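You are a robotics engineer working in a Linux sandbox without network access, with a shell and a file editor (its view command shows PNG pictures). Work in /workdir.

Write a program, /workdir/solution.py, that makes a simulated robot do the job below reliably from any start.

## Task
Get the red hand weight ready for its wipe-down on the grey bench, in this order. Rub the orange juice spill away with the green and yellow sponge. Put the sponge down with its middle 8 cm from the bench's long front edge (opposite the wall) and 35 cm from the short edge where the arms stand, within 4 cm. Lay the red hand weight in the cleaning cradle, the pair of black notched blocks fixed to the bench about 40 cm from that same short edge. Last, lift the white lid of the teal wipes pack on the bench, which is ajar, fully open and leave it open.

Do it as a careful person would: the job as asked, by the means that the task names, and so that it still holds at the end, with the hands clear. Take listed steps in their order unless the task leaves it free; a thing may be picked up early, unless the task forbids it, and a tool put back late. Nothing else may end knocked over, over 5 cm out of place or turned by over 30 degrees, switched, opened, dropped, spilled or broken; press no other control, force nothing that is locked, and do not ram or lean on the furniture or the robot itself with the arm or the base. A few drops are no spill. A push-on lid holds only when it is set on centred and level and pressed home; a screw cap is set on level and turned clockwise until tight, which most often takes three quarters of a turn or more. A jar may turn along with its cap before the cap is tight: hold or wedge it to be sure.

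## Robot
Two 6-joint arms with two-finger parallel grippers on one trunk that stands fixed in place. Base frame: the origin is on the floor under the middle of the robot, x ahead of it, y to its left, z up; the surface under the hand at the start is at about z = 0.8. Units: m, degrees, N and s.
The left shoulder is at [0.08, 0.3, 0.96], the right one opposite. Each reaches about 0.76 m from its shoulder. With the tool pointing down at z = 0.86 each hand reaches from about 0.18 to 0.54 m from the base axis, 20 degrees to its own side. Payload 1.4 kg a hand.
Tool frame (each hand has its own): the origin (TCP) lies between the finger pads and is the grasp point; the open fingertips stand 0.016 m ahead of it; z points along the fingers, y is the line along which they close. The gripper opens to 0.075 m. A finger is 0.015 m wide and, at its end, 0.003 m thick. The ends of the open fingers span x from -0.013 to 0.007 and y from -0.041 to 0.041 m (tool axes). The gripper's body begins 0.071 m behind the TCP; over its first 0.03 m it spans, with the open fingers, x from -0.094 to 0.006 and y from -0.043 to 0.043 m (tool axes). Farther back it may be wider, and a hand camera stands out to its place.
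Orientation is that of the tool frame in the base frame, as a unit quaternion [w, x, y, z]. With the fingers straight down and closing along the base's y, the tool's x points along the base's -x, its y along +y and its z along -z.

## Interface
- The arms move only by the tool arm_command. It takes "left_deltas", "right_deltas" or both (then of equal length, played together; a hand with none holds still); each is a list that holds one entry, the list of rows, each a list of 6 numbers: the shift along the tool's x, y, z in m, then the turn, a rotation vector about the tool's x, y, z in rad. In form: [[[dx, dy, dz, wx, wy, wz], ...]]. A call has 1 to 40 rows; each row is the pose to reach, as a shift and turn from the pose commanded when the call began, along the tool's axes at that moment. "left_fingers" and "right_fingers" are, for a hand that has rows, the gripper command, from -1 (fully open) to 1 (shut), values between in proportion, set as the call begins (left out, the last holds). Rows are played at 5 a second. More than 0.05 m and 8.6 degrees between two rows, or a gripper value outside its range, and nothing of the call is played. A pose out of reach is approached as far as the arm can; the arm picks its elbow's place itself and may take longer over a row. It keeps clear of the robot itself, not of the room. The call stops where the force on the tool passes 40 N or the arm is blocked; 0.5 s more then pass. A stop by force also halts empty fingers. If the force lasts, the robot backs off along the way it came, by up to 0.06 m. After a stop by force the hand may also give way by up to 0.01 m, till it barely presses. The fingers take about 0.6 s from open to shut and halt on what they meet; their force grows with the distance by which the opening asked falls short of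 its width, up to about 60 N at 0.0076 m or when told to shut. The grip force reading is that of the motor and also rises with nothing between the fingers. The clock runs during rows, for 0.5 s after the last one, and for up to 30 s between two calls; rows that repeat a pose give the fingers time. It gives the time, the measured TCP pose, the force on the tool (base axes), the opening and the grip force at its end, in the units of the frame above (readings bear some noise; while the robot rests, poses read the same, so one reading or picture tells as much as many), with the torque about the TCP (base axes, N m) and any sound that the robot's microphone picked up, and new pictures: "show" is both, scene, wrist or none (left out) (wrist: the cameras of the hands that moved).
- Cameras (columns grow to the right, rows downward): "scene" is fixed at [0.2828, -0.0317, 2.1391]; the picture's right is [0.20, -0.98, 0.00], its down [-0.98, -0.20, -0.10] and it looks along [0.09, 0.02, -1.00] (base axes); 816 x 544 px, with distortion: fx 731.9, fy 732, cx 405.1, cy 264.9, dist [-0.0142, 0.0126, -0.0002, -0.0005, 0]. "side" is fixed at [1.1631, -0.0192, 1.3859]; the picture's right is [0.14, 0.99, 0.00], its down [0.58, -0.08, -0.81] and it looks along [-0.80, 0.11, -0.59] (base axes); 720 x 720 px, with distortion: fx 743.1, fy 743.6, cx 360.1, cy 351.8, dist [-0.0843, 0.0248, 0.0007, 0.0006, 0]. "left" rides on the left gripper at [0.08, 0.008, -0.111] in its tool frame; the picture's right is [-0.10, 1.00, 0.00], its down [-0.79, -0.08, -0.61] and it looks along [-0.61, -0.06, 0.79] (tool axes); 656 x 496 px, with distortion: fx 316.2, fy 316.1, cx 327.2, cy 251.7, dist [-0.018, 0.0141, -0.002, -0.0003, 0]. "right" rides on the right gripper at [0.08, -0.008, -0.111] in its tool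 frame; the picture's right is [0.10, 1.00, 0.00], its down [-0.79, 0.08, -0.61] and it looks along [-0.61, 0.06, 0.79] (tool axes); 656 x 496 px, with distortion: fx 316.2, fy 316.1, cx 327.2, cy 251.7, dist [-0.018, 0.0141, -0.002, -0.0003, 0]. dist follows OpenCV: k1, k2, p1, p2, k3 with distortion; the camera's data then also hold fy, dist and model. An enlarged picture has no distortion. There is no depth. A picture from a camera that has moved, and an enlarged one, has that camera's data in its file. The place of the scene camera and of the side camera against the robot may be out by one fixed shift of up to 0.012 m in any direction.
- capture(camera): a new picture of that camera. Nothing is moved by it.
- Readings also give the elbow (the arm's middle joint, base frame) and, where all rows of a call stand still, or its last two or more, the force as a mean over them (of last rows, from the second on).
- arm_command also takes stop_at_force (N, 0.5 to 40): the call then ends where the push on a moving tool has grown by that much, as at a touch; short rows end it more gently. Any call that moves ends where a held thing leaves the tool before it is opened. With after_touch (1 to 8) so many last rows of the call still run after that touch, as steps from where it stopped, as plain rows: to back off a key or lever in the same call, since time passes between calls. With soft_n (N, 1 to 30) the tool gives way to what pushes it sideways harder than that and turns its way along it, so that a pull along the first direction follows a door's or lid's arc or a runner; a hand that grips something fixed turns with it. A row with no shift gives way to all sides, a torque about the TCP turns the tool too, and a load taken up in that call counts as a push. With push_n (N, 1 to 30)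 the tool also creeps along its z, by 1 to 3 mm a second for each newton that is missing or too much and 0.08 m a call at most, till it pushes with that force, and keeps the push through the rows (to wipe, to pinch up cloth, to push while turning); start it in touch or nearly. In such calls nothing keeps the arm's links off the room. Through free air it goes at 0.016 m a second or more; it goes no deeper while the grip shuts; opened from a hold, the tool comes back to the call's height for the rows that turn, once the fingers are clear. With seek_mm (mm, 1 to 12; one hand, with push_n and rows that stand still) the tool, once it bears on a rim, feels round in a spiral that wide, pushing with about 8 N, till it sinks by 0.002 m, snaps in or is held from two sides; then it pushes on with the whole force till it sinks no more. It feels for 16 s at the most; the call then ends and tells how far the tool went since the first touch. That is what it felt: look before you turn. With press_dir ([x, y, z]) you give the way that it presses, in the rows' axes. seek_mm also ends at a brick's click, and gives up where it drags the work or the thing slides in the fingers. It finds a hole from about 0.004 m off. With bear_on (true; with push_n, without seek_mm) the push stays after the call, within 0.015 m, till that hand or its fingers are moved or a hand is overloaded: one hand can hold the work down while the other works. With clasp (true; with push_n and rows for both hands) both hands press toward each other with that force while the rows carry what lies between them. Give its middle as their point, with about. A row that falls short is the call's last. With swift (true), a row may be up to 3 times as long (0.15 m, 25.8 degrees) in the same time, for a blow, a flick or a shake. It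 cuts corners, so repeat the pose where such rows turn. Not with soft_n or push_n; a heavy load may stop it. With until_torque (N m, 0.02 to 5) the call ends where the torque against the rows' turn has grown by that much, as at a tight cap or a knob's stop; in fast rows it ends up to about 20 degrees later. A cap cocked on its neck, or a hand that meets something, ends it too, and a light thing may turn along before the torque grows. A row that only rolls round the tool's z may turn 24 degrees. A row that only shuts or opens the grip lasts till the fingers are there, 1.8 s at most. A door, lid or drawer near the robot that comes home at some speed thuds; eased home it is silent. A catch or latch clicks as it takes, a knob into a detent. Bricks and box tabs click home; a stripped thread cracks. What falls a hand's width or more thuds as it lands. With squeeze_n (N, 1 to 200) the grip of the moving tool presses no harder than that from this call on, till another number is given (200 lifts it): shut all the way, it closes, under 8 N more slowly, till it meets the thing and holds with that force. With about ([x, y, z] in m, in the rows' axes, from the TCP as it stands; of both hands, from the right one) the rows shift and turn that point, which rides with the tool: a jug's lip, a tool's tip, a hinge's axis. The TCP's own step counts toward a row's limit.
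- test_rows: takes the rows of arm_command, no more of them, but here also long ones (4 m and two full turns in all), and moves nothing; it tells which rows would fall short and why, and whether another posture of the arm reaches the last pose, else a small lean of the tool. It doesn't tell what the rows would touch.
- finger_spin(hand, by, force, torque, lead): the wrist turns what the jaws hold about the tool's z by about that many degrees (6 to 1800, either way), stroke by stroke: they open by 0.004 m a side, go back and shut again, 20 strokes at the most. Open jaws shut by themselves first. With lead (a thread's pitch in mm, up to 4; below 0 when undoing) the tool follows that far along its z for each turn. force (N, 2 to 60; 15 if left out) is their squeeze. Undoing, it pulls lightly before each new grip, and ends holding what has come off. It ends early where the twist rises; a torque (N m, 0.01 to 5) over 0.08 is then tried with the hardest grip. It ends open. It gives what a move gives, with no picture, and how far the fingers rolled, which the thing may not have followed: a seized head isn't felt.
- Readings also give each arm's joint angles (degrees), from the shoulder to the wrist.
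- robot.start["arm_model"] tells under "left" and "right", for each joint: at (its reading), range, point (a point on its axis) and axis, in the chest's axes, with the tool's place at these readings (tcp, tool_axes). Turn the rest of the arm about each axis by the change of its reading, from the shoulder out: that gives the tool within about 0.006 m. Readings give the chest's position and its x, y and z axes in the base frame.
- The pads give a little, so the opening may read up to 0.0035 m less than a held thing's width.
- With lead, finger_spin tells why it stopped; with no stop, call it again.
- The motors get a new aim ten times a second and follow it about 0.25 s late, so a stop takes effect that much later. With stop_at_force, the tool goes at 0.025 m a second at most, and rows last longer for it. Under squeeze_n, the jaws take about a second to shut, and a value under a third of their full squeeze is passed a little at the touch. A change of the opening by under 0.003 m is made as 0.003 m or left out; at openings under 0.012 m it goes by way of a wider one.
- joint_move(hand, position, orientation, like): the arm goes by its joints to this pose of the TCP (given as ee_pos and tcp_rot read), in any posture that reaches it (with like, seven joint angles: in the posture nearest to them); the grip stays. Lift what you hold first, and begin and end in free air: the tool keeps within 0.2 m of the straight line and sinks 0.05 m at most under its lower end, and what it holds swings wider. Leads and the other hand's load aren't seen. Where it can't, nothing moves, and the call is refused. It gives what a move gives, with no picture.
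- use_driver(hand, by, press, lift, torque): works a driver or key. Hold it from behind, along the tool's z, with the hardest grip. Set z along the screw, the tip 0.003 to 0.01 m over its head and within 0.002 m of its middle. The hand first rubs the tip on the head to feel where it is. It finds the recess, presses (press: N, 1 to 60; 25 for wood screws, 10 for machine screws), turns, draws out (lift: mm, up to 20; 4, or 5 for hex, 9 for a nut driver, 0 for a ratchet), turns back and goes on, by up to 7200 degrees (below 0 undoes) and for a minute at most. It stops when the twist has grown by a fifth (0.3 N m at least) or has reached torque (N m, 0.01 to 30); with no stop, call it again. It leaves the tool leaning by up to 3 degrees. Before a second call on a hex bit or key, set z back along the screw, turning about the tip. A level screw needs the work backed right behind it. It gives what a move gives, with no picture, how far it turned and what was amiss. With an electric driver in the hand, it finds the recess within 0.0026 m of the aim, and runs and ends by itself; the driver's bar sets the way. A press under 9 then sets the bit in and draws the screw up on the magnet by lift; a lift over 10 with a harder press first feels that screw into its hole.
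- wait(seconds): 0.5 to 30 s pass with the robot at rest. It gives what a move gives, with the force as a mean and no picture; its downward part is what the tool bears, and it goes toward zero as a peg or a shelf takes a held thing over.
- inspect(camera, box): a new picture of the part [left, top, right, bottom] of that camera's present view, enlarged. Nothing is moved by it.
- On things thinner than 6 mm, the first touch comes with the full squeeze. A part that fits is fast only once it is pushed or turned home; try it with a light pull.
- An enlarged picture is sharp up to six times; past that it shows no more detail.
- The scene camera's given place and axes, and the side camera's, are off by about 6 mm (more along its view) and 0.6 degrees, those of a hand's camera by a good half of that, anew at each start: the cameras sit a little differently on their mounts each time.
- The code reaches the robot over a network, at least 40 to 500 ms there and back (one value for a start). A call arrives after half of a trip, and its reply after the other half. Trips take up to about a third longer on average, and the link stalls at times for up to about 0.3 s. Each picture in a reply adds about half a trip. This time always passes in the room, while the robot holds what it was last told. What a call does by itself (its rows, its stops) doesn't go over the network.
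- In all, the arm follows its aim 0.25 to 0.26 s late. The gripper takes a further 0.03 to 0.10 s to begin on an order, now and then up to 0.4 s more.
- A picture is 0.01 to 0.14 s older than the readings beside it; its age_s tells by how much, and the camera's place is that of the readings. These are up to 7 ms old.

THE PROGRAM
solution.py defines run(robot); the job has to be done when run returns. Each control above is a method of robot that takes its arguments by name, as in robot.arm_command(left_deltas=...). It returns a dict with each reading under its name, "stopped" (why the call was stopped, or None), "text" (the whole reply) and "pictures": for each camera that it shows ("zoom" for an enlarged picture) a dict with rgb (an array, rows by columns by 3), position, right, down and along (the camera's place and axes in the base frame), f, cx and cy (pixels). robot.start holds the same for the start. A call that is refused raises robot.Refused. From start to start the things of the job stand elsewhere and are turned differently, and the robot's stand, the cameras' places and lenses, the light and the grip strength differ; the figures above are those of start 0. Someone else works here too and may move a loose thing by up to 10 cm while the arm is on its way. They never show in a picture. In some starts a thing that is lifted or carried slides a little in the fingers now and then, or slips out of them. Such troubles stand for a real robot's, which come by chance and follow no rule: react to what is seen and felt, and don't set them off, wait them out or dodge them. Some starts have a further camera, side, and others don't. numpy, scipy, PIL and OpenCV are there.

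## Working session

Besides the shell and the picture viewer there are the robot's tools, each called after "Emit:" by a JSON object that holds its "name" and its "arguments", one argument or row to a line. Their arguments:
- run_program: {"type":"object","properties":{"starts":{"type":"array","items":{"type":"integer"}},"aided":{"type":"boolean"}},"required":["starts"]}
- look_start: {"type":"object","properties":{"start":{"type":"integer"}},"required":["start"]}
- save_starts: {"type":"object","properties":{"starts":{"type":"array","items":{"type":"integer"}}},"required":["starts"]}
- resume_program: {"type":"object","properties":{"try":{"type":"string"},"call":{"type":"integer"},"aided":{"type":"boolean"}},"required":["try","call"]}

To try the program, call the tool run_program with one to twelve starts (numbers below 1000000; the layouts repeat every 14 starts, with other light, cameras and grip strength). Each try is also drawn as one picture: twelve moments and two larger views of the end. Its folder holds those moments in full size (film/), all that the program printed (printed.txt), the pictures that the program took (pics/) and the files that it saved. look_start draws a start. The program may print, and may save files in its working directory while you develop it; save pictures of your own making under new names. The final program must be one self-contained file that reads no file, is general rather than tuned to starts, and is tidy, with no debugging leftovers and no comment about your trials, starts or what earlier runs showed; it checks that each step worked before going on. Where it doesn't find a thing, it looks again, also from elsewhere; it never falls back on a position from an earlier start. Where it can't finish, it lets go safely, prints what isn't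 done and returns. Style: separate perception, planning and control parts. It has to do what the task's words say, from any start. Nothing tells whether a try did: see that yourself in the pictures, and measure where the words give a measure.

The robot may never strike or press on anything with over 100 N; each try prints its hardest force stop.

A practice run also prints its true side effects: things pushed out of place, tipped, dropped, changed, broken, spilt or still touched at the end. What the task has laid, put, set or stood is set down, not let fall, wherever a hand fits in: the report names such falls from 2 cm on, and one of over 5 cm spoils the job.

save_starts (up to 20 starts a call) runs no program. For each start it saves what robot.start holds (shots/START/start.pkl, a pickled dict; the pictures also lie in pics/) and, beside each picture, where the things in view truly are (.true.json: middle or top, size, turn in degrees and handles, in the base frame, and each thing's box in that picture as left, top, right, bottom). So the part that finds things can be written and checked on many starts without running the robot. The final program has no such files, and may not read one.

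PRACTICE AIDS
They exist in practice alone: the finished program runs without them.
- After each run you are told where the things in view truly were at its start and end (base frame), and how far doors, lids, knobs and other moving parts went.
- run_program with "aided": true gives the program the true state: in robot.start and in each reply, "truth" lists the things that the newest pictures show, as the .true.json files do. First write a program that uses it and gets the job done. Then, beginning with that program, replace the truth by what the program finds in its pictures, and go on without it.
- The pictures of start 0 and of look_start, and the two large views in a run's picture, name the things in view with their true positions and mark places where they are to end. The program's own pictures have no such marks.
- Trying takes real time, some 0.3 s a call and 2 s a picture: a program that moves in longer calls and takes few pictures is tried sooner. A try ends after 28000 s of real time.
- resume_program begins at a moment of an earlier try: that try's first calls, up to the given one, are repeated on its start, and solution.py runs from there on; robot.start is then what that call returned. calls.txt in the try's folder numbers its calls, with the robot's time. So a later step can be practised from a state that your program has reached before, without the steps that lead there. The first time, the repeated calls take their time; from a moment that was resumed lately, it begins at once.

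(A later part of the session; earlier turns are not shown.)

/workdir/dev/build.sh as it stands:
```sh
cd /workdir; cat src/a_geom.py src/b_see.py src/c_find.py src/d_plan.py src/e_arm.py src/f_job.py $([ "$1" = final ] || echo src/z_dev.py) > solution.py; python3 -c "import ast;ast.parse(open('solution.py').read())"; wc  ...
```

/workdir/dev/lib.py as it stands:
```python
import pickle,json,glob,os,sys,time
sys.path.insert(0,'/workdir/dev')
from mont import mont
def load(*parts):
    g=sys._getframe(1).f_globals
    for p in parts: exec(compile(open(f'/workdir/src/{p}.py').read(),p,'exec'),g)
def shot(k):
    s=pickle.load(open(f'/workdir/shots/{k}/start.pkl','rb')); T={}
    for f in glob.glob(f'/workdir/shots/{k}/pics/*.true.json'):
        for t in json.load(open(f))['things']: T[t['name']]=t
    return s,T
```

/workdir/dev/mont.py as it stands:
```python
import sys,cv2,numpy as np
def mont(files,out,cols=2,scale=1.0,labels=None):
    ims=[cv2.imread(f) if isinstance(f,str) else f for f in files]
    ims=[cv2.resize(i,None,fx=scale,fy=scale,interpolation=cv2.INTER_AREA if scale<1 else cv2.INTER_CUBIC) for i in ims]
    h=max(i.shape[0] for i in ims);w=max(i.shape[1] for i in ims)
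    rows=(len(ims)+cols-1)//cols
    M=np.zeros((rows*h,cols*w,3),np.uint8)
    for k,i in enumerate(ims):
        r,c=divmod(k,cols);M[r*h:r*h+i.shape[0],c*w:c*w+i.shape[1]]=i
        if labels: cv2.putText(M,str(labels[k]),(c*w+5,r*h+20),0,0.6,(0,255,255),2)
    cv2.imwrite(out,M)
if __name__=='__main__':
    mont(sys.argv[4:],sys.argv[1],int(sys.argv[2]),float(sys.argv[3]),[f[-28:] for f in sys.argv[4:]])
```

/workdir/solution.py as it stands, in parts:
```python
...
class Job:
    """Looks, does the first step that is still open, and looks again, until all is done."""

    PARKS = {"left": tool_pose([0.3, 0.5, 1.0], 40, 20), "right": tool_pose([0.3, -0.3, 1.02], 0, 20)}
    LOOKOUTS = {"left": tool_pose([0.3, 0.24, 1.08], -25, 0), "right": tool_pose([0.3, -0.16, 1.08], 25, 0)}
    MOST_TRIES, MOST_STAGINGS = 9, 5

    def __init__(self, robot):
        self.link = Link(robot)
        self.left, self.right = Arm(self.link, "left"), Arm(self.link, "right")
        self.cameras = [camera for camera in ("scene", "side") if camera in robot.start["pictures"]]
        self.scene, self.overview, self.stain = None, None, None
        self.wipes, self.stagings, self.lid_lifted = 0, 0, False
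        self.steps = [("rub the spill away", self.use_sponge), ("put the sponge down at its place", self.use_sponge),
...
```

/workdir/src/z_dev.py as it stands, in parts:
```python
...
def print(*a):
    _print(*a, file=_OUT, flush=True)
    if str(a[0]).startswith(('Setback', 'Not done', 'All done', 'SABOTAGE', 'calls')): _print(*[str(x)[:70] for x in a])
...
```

View /workdir/runs/023_start43/film.png

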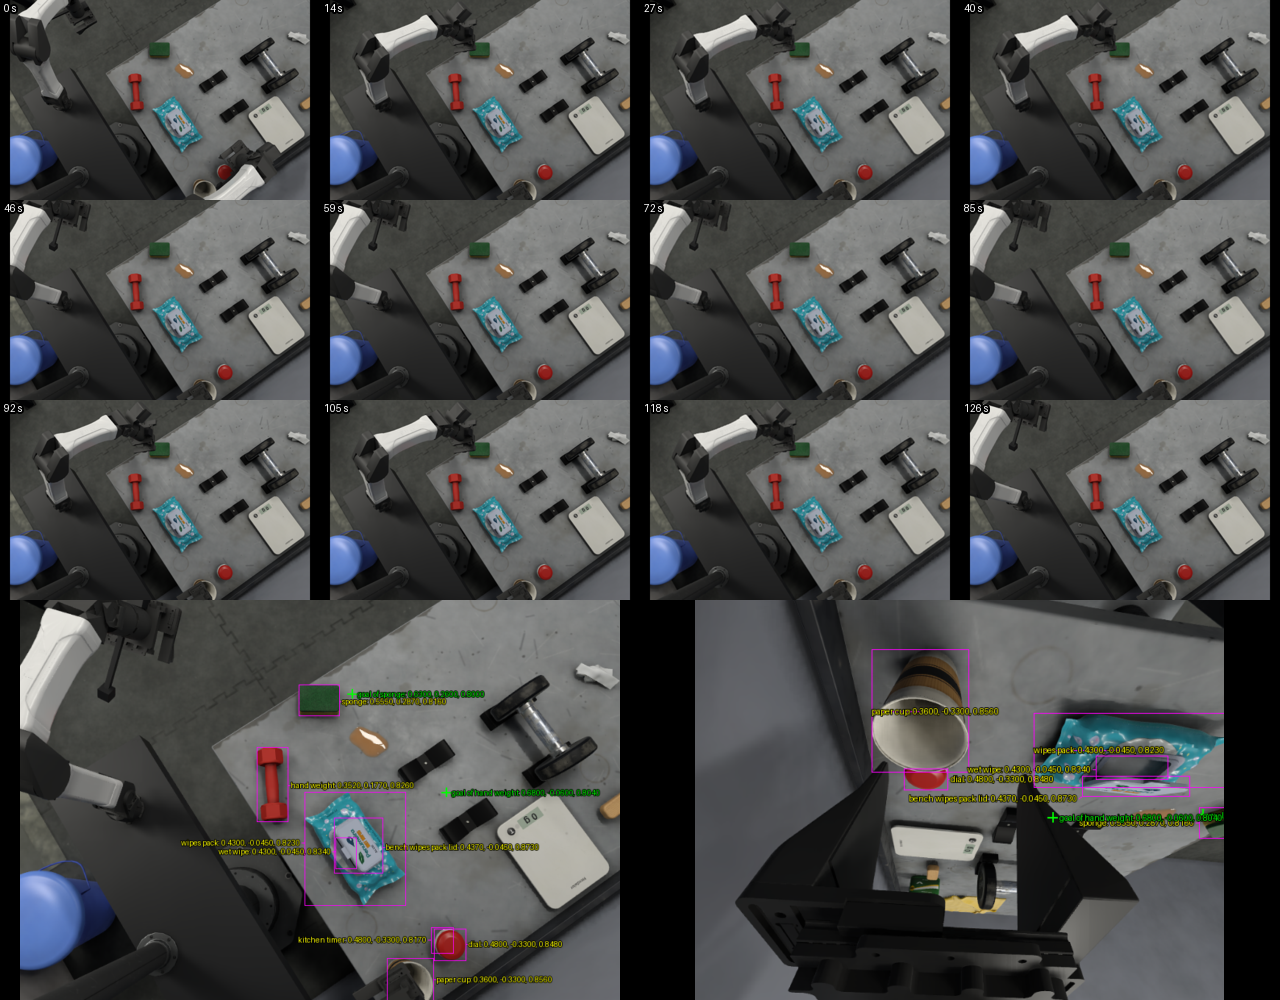

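View /workdir/runs/023_start43/pics/009_left.png

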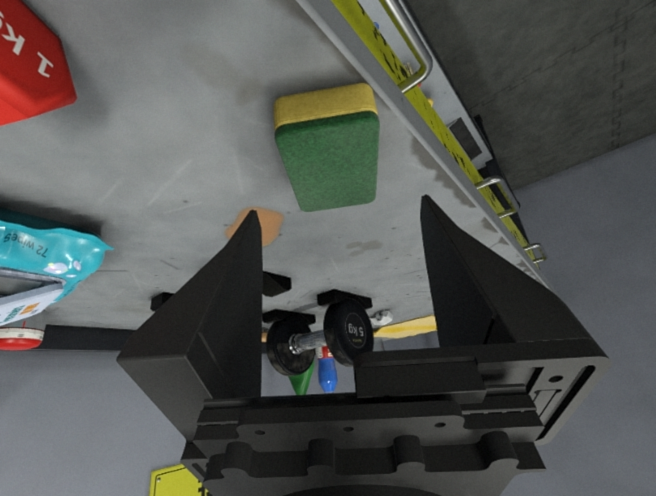

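```bash
cd /workdir; cat runs/023_start43/pics/009_left.json; echo; ls runs/023_start45/pics | grep -v json | tr '\n' ' '; sh dev/build.sh; sed -i 's/MOST_TRIES, MOST_STAGINGS = 9, 5/MOST_TRIES, MOST_STAGINGS = 9, 5/' solution.py
```

```text
{"position": [0.399, 0.4007, 0.9674], "right": [0.6268, 0.7777, 0.0488], "down": [0.2702, -0.2757, 0.9224], "along": [0.7308, -0.565, -0.383], "f": 316.2, "cx": 327.2, "cy": 251.7, "fy": 316.1, "dist": [-0.018, 0.0141, -0.002, -0.0003, 0], "model": "radial", "age_s": 0.043}
000_left.png 000_right.png 000_scene.png 000_side.png 004_scene.png 008_scene.png 009_left.png 013_scene.png 014_left.png 018_scene.png 019_left.png 023_left.png 034_zoom.png 043_scene.png 044_zoom.png 048_scene.png 049_right.png 052_scene.png 053_zoom.png 057_scene.png 058_right.png 061_scene.png 062_zoom.png 066_scene.png 067_right.png 070_scene.png 071_zoom.png 075_scene.png 076_right.png 078_scene.png 079_right.png 086_zoom.png 088_zoom.png 094_scene.png 095_zoom.png 098_scene.png 099_right.png 109_scene.png 110_zoom.png 111_zoom.png 1545 solution.py
```

Emit:
{"name": "run_program", "arguments": {
  "starts": [43,45],
  "aided": true
}}

```text
start 43: the program ran to its end; ended at 123 s after 57 calls; force stops 0; side effects: sponge was laid on the spill, not wiped over it; picture: runs/024_start43/film.png
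truly, at the start (base frame, m): sponge middle [0.555, 0.287, 0.816]; hand weight middle [0.352, 0.177, 0.826], turned 151.0 degrees; right cleaning cradle top [0.68, -0.06, 0.804], turned 90.0 degrees; bench wipes pack lid middle [0.437, -0.045, 0.873], turned to 30.0 degrees (shut 0.0, open 150.0); dial middle [0.48, -0.33, 0.848], turned to 0.2 degrees (shut 0.0, open 355.0); kitchen timer middle [0.48, -0.33, 0.817], turned -180.0 degrees; paper cup middle [0.36, -0.33, 0.856], turned 90.0 degrees; wet wipe middle [0.43, -0.045, 0.834], its own corners [[0.448, 0.035, 0.833], [0.412, 0.035, 0.834], [0.412, -0.125, 0.834], [0.448, -0.125, 0.833]], 39% lying open; wipes pack middle [0.43, -0.045, 0.823], turned 180.0 degrees; kitchen scale tare button middle [0.745, -0.214, 0.819], slid to -0.0 (shut 0.0, open 0.002); kitchen scale middle [0.8, -0.3, 0.809], turned 180.0 degrees
truly, at the end (base frame, m): sponge middle [0.555, 0.287, 0.816]; cleaning bench top top [0.98, -0.04, 0.8], turned 90.0 degrees; hand weight middle [0.352, 0.177, 0.826], turned 151.0 degrees; right cleaning cradle top [0.68, -0.06, 0.804], turned 90.0 degrees; bench wipes pack lid middle [0.437, -0.045, 0.873], turned to 30.0 degrees (shut 0.0, open 150.0); paper cup middle [0.36, -0.33, 0.856], turned 90.0 degrees; dial middle [0.48, -0.33, 0.848], turned to 0.2 degrees (shut 0.0, open 355.0); kitchen timer middle [0.48, -0.33, 0.817], turned -180.0 degrees; wet wipe middle [0.43, -0.045, 0.834], its own corners [[0.448, 0.035, 0.833], [0.412, 0.035, 0.834], [0.412, -0.125, 0.834], [0.448, -0.125, 0.833]], 39% lying open; wipes pack middle [0.43, -0.045, 0.823], turned 180.0 degrees
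truly, parts that move: bench wipes pack lid turns from 0 (shut) to 150 (open) degrees: 30 at the start, 30 to 30 on the way, 30 at the end; dial turns from 0 (shut) to 355 (open) degrees: 0.2 at the start, 0.2 to 0.2 on the way, 0.2 at the end; kitchen scale tare button slides from 0 (shut) to 2 (open) mm: -0 at the start, -0 to -0 on the way, -0 at the end; right bench drawer slides from 0 (shut) to 360 (open) mm: 0 at the start, 0 to 0 on the way, 0 at the end
Setback: the sponge is not where it was seen
Setback: the sponge is not where it was seen
Setback: the sponge is not where it was seen
Setback: the sponge is not where it was seen
Setback: the sponge is not where it was seen
Setback: the sponge is not where it was seen
Setback: the sponge is not where it was seen
Setback: the sponge is not where it was seen
Setback: the sponge is not where it was seen
Not done: rub the spill away; put the sponge down at its place; lay th
calls 57 real 184

start 45: the program ran to its end; ended at 281 s after 110 calls; force stops 0; side effects: none; picture: runs/024_start45/film.png
truly, at the start (base frame, m): sponge middle [0.618, 0.23, 0.816]; hand weight middle [0.376, 0.136, 0.826], turned -28.0 degrees; right cleaning cradle top [0.68, -0.11, 0.804], turned 90.0 degrees; bench wipes pack lid middle [0.437, -0.095, 0.873], turned to 30.0 degrees (shut 0.0, open 150.0); dial middle [0.48, -0.38, 0.848], turned to 0.0 degrees (shut 0.0, open 355.0); kitchen timer middle [0.48, -0.38, 0.817], turned -180.0 degrees; paper cup middle [0.36, -0.38, 0.856], turned 90.0 degrees; wet wipe middle [0.43, -0.095, 0.834], its own corners [[0.448, -0.015, 0.833], [0.412, -0.015, 0.834], [0.412, -0.175, 0.834], [0.448, -0.175, 0.833]], 39% lying open; wipes pack middle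 [0.43, -0.095, 0.823], turned 180.0 degrees; kitchen scale tare button middle [0.745, -0.264, 0.819], slid to -0.0 (shut 0.0, open 0.002); kitchen scale middle [0.8, -0.35, 0.809], turned 180.0 degrees; right bench drawer middle [0.577, 0.12, 0.66], slid to 0.0 (shut 0.0, open 0.36)
truly, at the end (base frame, m): sponge middle [0.629, 0.211, 0.816]; hand weight middle [0.678, -0.107, 0.833], turned -1.0 degrees; right cleaning cradle top [0.68, -0.11, 0.804], turned 90.0 degrees; bench wipes pack lid middle [0.505, -0.095, 0.865], turned to 150.0 degrees (shut 0.0, open 150.0); paper cup middle [0.36, -0.38, 0.856], turned 90.0 degrees; dial middle [0.48, -0.38, 0.848], turned to 0.0 degrees (shut 0.0, open 355.0); kitchen timer middle [0.48, -0.38, 0.817], turned -180.0 degrees; wet wipe middle [0.433, -0.095, 0.834], its own corners [[0.451, -0.015, 0.833], [0.415, -0.015, 0.834], [0.414, -0.175, 0.834], [0.45, -0.175, 0.833]], 41% lying open; wipes pack middle [0.432, -0.095, 0.823], turned 180.0 degrees
truly, parts that move: bench wipes pack lid turns from 0 (shut) to 150 (open) degrees: 30 at the start, 30 to 150 on the way, 150 at the end; dial turns from 0 (shut) to 355 (open) degrees: 0 at the start, 0 to 0 on the way, 0 at the end; kitchen scale tare button slides from 0 (shut) to 2 (open) mm: -0 at the start, -0 to -0 on the way, -0 at the end; right bench drawer slides from 0 (shut) to 360 (open) mm: 0 at the start, 0 to 0 on the way, 0 at the end; middle bench drawer slides from 0 (shut) to 360 (open) mm: 0 at the start, 0 to 0 on the way, 0 at the end
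Setback: the weight is not where it was seen
Setback: the weight is not where it was seen
Setback: the weight is not where it was seen
Setback: the weight is not where it was seen
Setback: the weight is not where it was seen
Setback: the weight is not where it was seen
All done.
calls 110 real 440
```

```bash
cd /workdir/dev; grep -v slide ../runs/024_start43/trace.txt | head -14 | cut -c1-220; python3 showreg.py 024_start43 8 14 20; cp /tmp/r.png /tmp/r43.png; grep -n "register failed" -B4 -A1 ../runs/024_start45/trace.txt | cut -c1-220 | head -40; grep -n "misplacement\| sight" ../runs/024_start45/trace.txt | cut -c1-200 | tail -22
```

```text
   [3] survey sponge T([0.555, 0.286, 0.816] yaw 146) weight T([0.353, 0.173, 0.826] yaw 62) pack T([0.433, -0.05, 0.8] yaw 91) cradle T([0.683, -0.062, 0.8] yaw 91) goal [0.631 0.259]
   [3] look_for_spill (array([0.076, 0.088]), array([0.601, 0.138]))
[3|7s] use_sponge
   register failed
   [7] misplacement None tips [[59.9, -37.9, 81.5], [60.0, 37.0, 81.5]]
Setback: the sponge is not where it was seen
   [9] survey sponge T([0.555, 0.286, 0.816] yaw 146) weight T([0.353, 0.173, 0.826] yaw 62) pack T([0.433, -0.05, 0.8] yaw 91) cradle T([0.683, -0.062, 0.8] yaw 91) goal [0.631 0.259]
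   [9] look_for_spill (array([0.076, 0.088]), array([0.601, 0.138]))
[9|20s] use_sponge
   register failed
   [13] misplacement None tips [[59.7, -37.3, 83.9], [59.8, 37.6, 83.8]]
Setback: the sponge is not where it was seen
   [15] survey sponge T([0.555, 0.286, 0.816] yaw 146) weight T([0.353, 0.173, 0.826] yaw 62) pack T([0.433, -0.05, 0.8] yaw 91) cradle T([0.683, -0.062, 0.8] yaw 91) goal [0.631 0.259]
   [15] look_for_spill (array([0.076, 0.088]), array([0.601, 0.138]))
20-   [30] survey sponge T([0.635, 0.217, 0.816] yaw 172) weight T([0.38, 0.143, 0.826] yaw 62) pack T([0.433, -0.09, 0.8] yaw 90) cradle T([0.682, -0.105, 0.8] yaw 90) goal [0.634 0.217]
21-   [31] look_for_spill clean
22-[31|83s] cradle_weight
23-[31|83s] bring_weight right .
24:   register failed
25-   [35] misplacement None tips [[-49.6, 21.0, 79.6], [-49.4, -37.7, 67.4]]
--
27-   [37] survey sponge T([0.635, 0.217, 0.816] yaw 172) weight T([0.38, 0.143, 0.826] yaw 62) pack T([0.433, -0.09, 0.8] yaw 90) cradle T([0.682, -0.105, 0.8] yaw 90) goal [0.634 0.217]
28-   [38] look_for_spill clean
29-[38|100s] cradle_weight
30-[38|100s] bring_weight right .
31:   register failed
32-   [42] misplacement None tips [[-47.5, 19.5, 80.3], [-47.4, -39.2, 68.2]]
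--
34-   [44] survey sponge T([0.635, 0.217, 0.816] yaw 171) weight T([0.38, 0.143, 0.826] yaw 62) pack T([0.433, -0.09, 0.8] yaw 90) cradle T([0.682, -0.105, 0.8] yaw 90) goal [0.634 0.217]
35-   [45] look_for_spill clean
36-[45|119s] cradle_weight
37-[45|119s] bring_weight right .
38:   register failed
39-   [49] misplacement None tips [[-50.5, 20.7, 80.8], [-50.5, -37.9, 68.5]]
--
41-   [51] survey sponge T([0.635, 0.217, 0.816] yaw 172) weight T([0.38, 0.143, 0.826] yaw 62) pack T([0.433, -0.09, 0.8] yaw 90) cradle T([0.682, -0.105, 0.8] yaw 90) goal [0.634 0.217]
42-   [52] look_for_spill clean
43-[52|138s] cradle_weight
44-[52|138s] bring_weight right .
45:   register failed
46-   [56] misplacement None tips [[-49.6, 20.7, 81.3], [-49.3, -37.9, 69.2]]
--
48-   [58] survey sponge T([0.635, 0.217, 0.816] yaw 171) weight T([0.38, 0.143, 0.826] yaw 62) pack T([0.433, -0.09, 0.8] yaw 90) cradle T([0.682, -0.105, 0.8] yaw 90) goal [0.634 0.217]
49-   [59] look_for_spill clean
50-[59|156s] cradle_weight
51-[59|156s] bring_weight right .
52:   register failed
53-   [63] misplacement None tips [[-49.0, 20.1, 80.9], [-48.7, -38.6, 68.8]]
--
55-   [65] survey sponge T([0.635, 0.217, 0.816] yaw 172) weight T([0.38, 0.143, 0.826] yaw 62) pack T([0.433, -0.09, 0.8] yaw 90) cradle T([0.682, -0.105, 0.8] yaw 90) goal [0.634 0.217]
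56-   [66] look_for_spill clean
57-[66|175s] cradle_weight
58-[66|175s] bring_weight right .
59:   register failed
4:   [7] misplacement (array([ 13. ,   5.4, -12.2]), array([ 0.7, -1.4, -2.6])) tips [[65.9, -38.5, 81.1], [65.8, 36.6, 81.2]]
5:   [7] sight err [ 13.    5.4 -12.2] [ 0.7 -1.4 -2.6] mount [  83.3    7.5 -115.5] bias [0. 0. 0. 0. 0. 0.]
6:   [11] misplacement (array([1.1, 1.1, 2.5]), array([ 0.5, -0.1,  0.2])) tips [[56.8, -37.5, 34.8], [56.6, 37.6, 34.7]]
7:   [11] sight err [14.1  6.5 -9.7] [ 1.2 -1.5 -2.4] mount [  83.3    7.5 -115.5] bias [-0.1 -0.4  0.2 -0.4 -0.   0. ]
9:   [14] misplacement (array([-0.3,  0.6,  1.3]), array([-0. , -0.2,  0. ])) tips [[47.6, -37.4, 31.8], [47.5, 37.7, 31.6]]
10:   [14] sight err [13.8  7.2 -8.5] [ 1.2 -1.7 -2.4] mount [  83.3    7.5 -115.5] bias [-0.1 -0.   0.1 -0.4  0.2  0. ]
11:   [17] misplacement (array([-0.7,  0.6,  3.7]), array([-0.2, -0.1, -0.4])) tips [[10.1, -36.4, -4.0], [10.4, 38.7, -3.6]]
25:   [35] misplacement None tips [[-49.6, 21.0, 79.6], [-49.4, -37.7, 67.4]]
32:   [42] misplacement None tips [[-47.5, 19.5, 80.3], [-47.4, -39.2, 68.2]]
39:   [49] misplacement None tips [[-50.5, 20.7, 80.8], [-50.5, -37.9, 68.5]]
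46:   [56] misplacement None tips [[-49.6, 20.7, 81.3], [-49.3, -37.9, 69.2]]
53:   [63] misplacement None tips [[-49.0, 20.1, 80.9], [-48.7, -38.6, 68.8]]
60:   [70] misplacement None tips [[-49.3, 22.3, 78.7], [-49.0, -36.3, 66.3]]
66:   [77] misplacement (array([-0.3,  5.7,  5.9]), array([ 0.8, -3.6,  1.2])) tips [[-51.0, 21.7, 80.4], [-51.1, -36.9, 68.2]]
67:   [77] sight err [-0.3  5.7  5.9] [ 0.8 -3.6  1.2] mount [  80.    -8.4 -109.6] bias [0. 0. 0. 0. 0. 0.]
68:   [80] misplacement (array([-0.9,  1.5, -1.3]), array([-0.3,  0.2,  0.3])) tips [[-25.3, 21.0, 41.8], [-25.3, -37.7, 29.6]]
69:   [80] sight err [-1.1  7.2  4.6] [ 0.5 -3.4  1.5] mount [  80.    -8.4 -109.6] bias [-0.1  0.   0.   0.  -0.3  0.1]
79:   [98] misplacement (array([ 4.7,  0.3, -5.8]), array([-0. ,  0.5,  0.7])) tips [[1.2, 93.3, 97.2], [1.2, 93.3, 97.2]]
80:   [98] sight err [ 3.6  7.5 -1.2] [ 0.5 -2.9  2.2] mount [  80.    -8.4 -109.6] bias [0. 0. 0. 0. 0. 0.]Traceback (most recent call last):
  File "/workdir/dev/showreg.py", line 20, in <module>
    cv2.imwrite('/tmp/r.png',np.vstack([np.hstack(ims[i:i+3]) for i in range(0,len(ims),3)])[...,::-1])
                             ~~~~~~~~~^^^^^^^^^^^^^^^^^^^^^^^^^^^^^^^^^^^^^^^^^^^^^^^^^^^^^^
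    return _nx.concatenate(arrs, 0, dtype=dtype, casting=casting)
           ~~~~~~~~~~~~~~~^^^^^^^^^^^^^^^^^^^^^^^^^^^^^^^^^^^^^^^
ValueError: need at least one array to concatenate
```

View /tmp/r43.png

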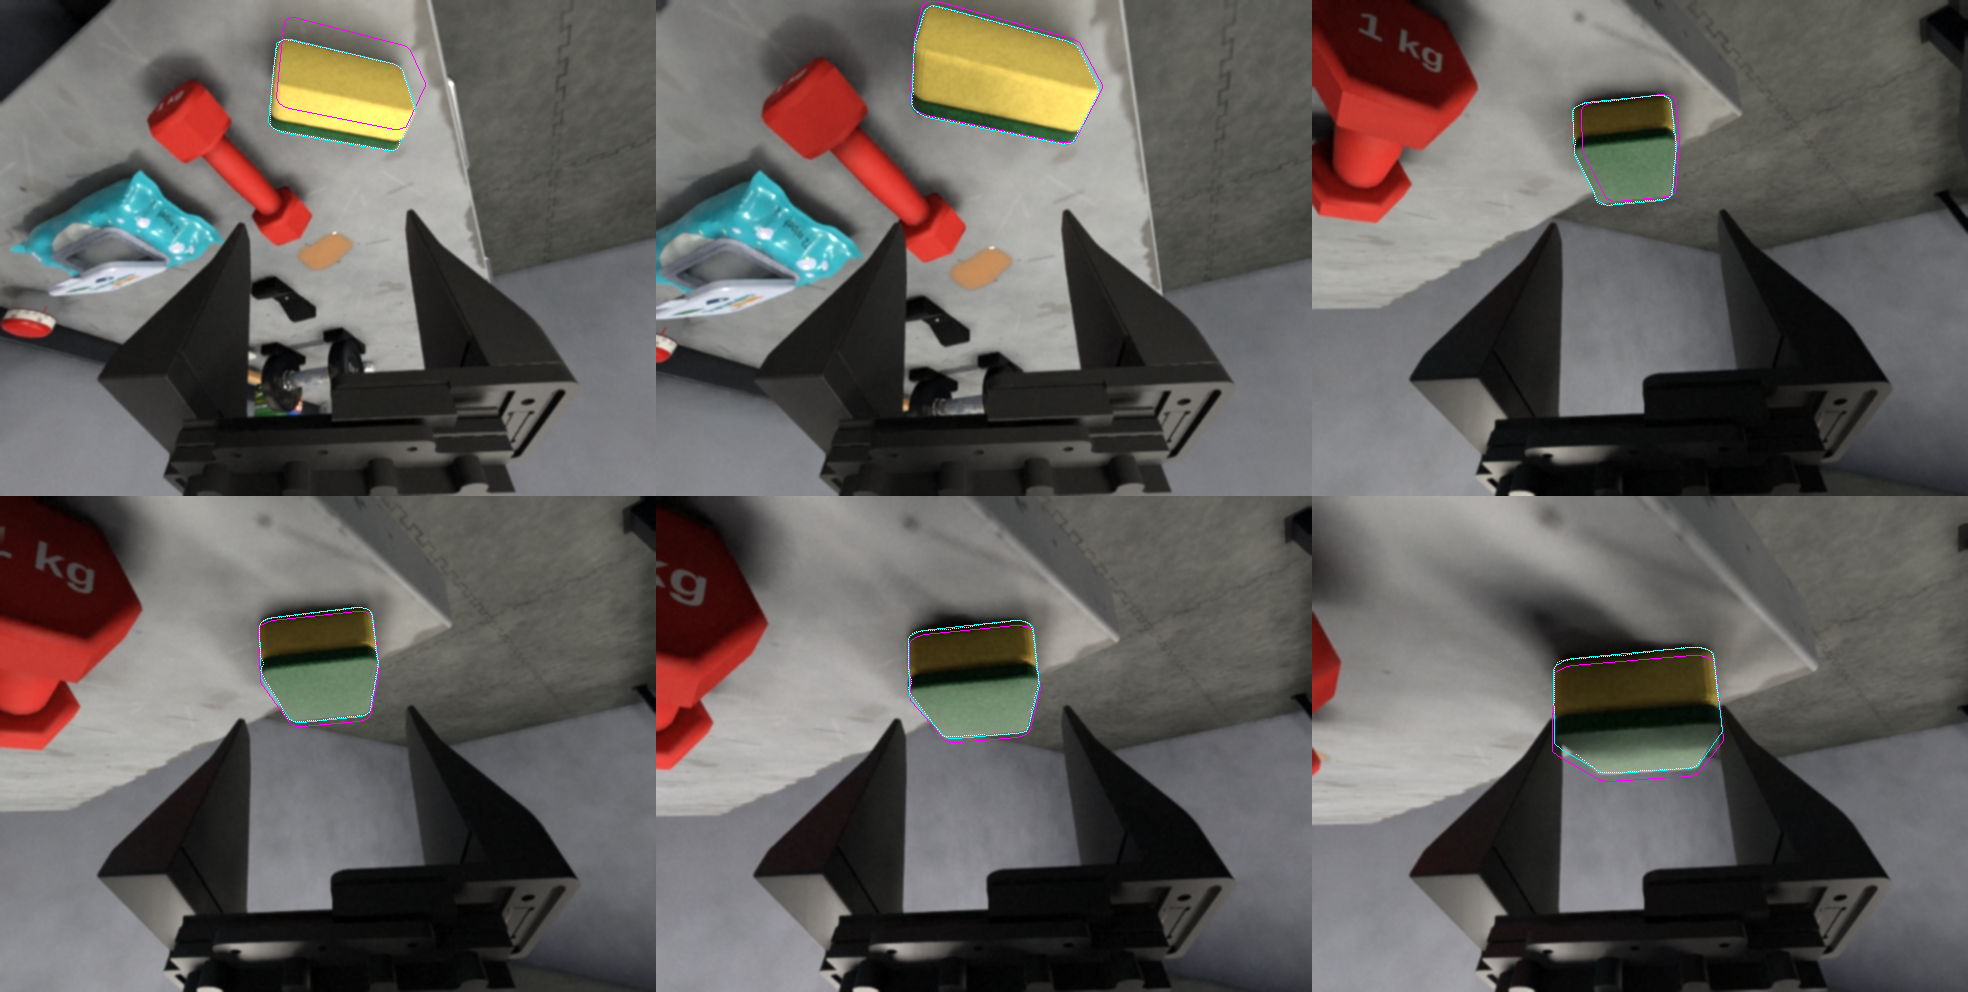

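```bash
cd /workdir/dev; python3 showreg.py 024_start43 7 13; cp /tmp/r.png /tmp/r43.png; python3 showreg.py 024_start45 35 42 77; cp /tmp/r.png /tmp/r45.png
```

```text
7 None None
13 None None
35 None None
42 None None
77 [-0.00028299  0.00569829  0.00589639  0.0144223  -0.06309215  0.02038201] [-0.00028299  0.00569829  0.00589639  0.0144223  -0.06309215  0.02038201]
```

View /tmp/r43.png

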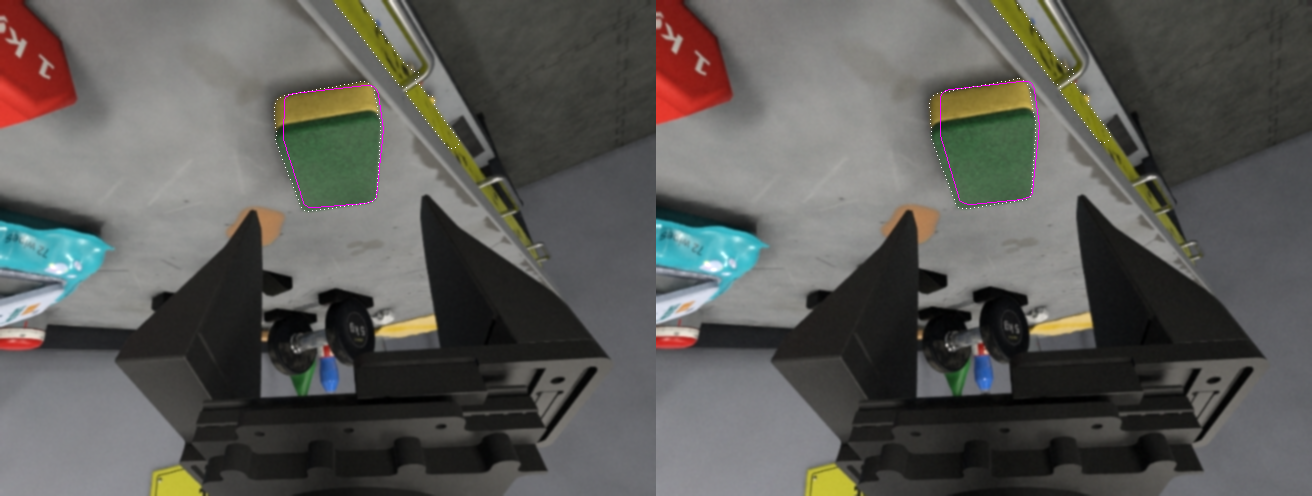

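View /tmp/r45.png

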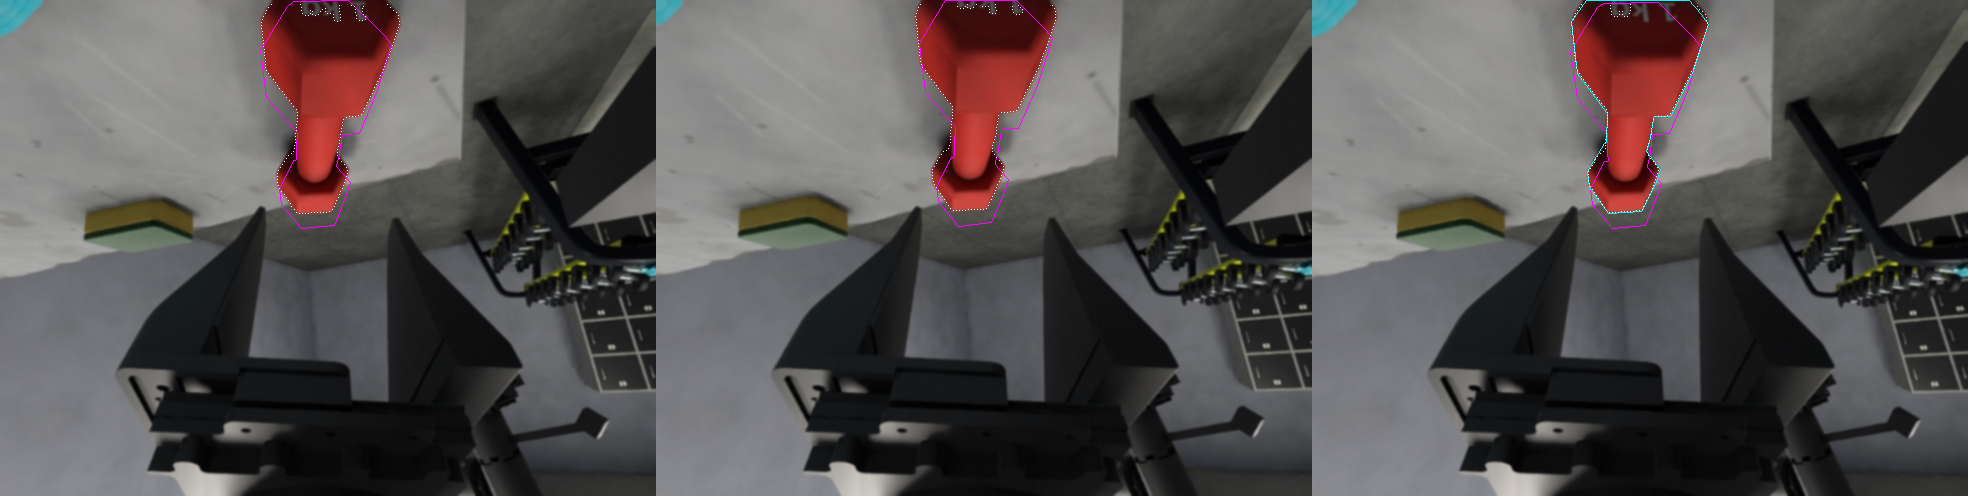

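```bash
cd /workdir/dev; cat treg.py; ls ../runs/*/log.pkl | wc -l; du -sh ../runs; df -h /workdir | tail -1; free -g | head -2
```

```text
from lib import *
load('a_geom','b_see','c_find','d_plan')
class U(pickle.Unpickler):
    def find_class(self,m,n):
        try: return super().find_class(m,n)
        except Exception: return object
for run in sys.argv[1:]:
    L=U(open(f'{run}/log.pkl','rb')).load()
    for i,e in enumerate(L):
        if e.get('kind')=='reg':
            cap=[x for x in L[:i] if x.get('kind')=='capture'][-1]; v=View(cap['pictures'][cap['args']['camera']]); v.frame=e['frame']
            shape={s.name:s for s in LOOSE}[e['shape']]
            step=register(v,e['tool'],e['width'],shape,e['T'],e['doubt'])
            if step is None or e['step'] is None: print(run[-12:],e['n'],e['shape'],'old',e['step'],'new',step)
            else:
                d=step-e['step']
                if abs(d[:3]).max()>.001 or abs(d[3:]).max()>.01: print(run[-12:],e['n'],e['shape'],(d[:3]*1000).round(1),np.degrees(d[3:]).round(1))
48
2.8G	../runs
/dev/vda        252G  4.3G   77G   6% /
               total        used        free      shared  buff/cache   available
Mem:               3           0           3           0           0           3
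```

```bash
cd /workdir/dev; cat > mkreg.py <<'E'
from lib import *
load('a_geom','b_see','c_find','d_plan')
class U(pickle.Unpickler):
    def find_class(self,m,n):
        try: return super().find_class(m,n)
        except Exception: return object
os.makedirs('regset',exist_ok=True)
for f in sorted(glob.glob('../runs/*/log.pkl')):
    run=f.split('/')[-2]
    if os.path.exists(f'regset/{run}.pkl'): continue
    try: L=U(open(f,'rb')).load()
    except Exception as x: print(run,x); continue
    out=[]
    for i,e in enumerate(L):
        if isinstance(e,dict) and e.get('kind')=='reg' and 'doubt' in e:
            cap=[x for x in L[:i] if x.get('kind')=='capture'][-1]
            tr=[x['truth'] for x in L[:i] if x.get('truth')]
            out.append(dict(e,run=run,pic=cap['pictures'][cap['args']['camera']],truth=tr[-3:]))
    pickle.dump(out,open(f'regset/{run}.pkl','wb')); print(run,len(out),sum(e['step'] is None for e in out),end='; ')
E
python3 mkreg.py; du -sh regset
```

```text
003_start0 0 0; 003_start8 0 0; 004_start8 0 0; 005_start8 0 0; 006_start6 0 0; 007_start10 0 0; 007_start9 0 0; 008_start1 0 0; 013_start1 0 0; 013_start13 0 0; 013_start3 0 0; 014_start10 8 0; 014_start5 10 0; 014_start8 9 0; 015_start11 4 0; 015_start12 8 0; 015_start2 8 0; 015_start4 8 0; 015_start7 6 0; 016_start6 1 1; 017_start6 6 0; 018_start10 15 0; 018_start11 8 0; 018_start6 8 0; 018_start8 9 0; 018_start9 2 0; 019_start9 0 0; 020_start9 10 0; 021_start14 8 0; 021_start15 8 0; 021_start16 10 0; 021_start17 7 0; 021_start18 8 0; 021_start19 10 0; 021_start20 10 0; 021_start21 8 0; 021_start22 9 0; 021_start23 10 0; 021_start24 12 0; 021_start25 10 0; 022_start26 13 0; 022_start27 10 0; 022_start28 25 6; 022_start30 14 0; 022_start33 10 0; 022_start36 19 0; 024_start43 9 9; 024_start45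 13 6; 322M	regset
```

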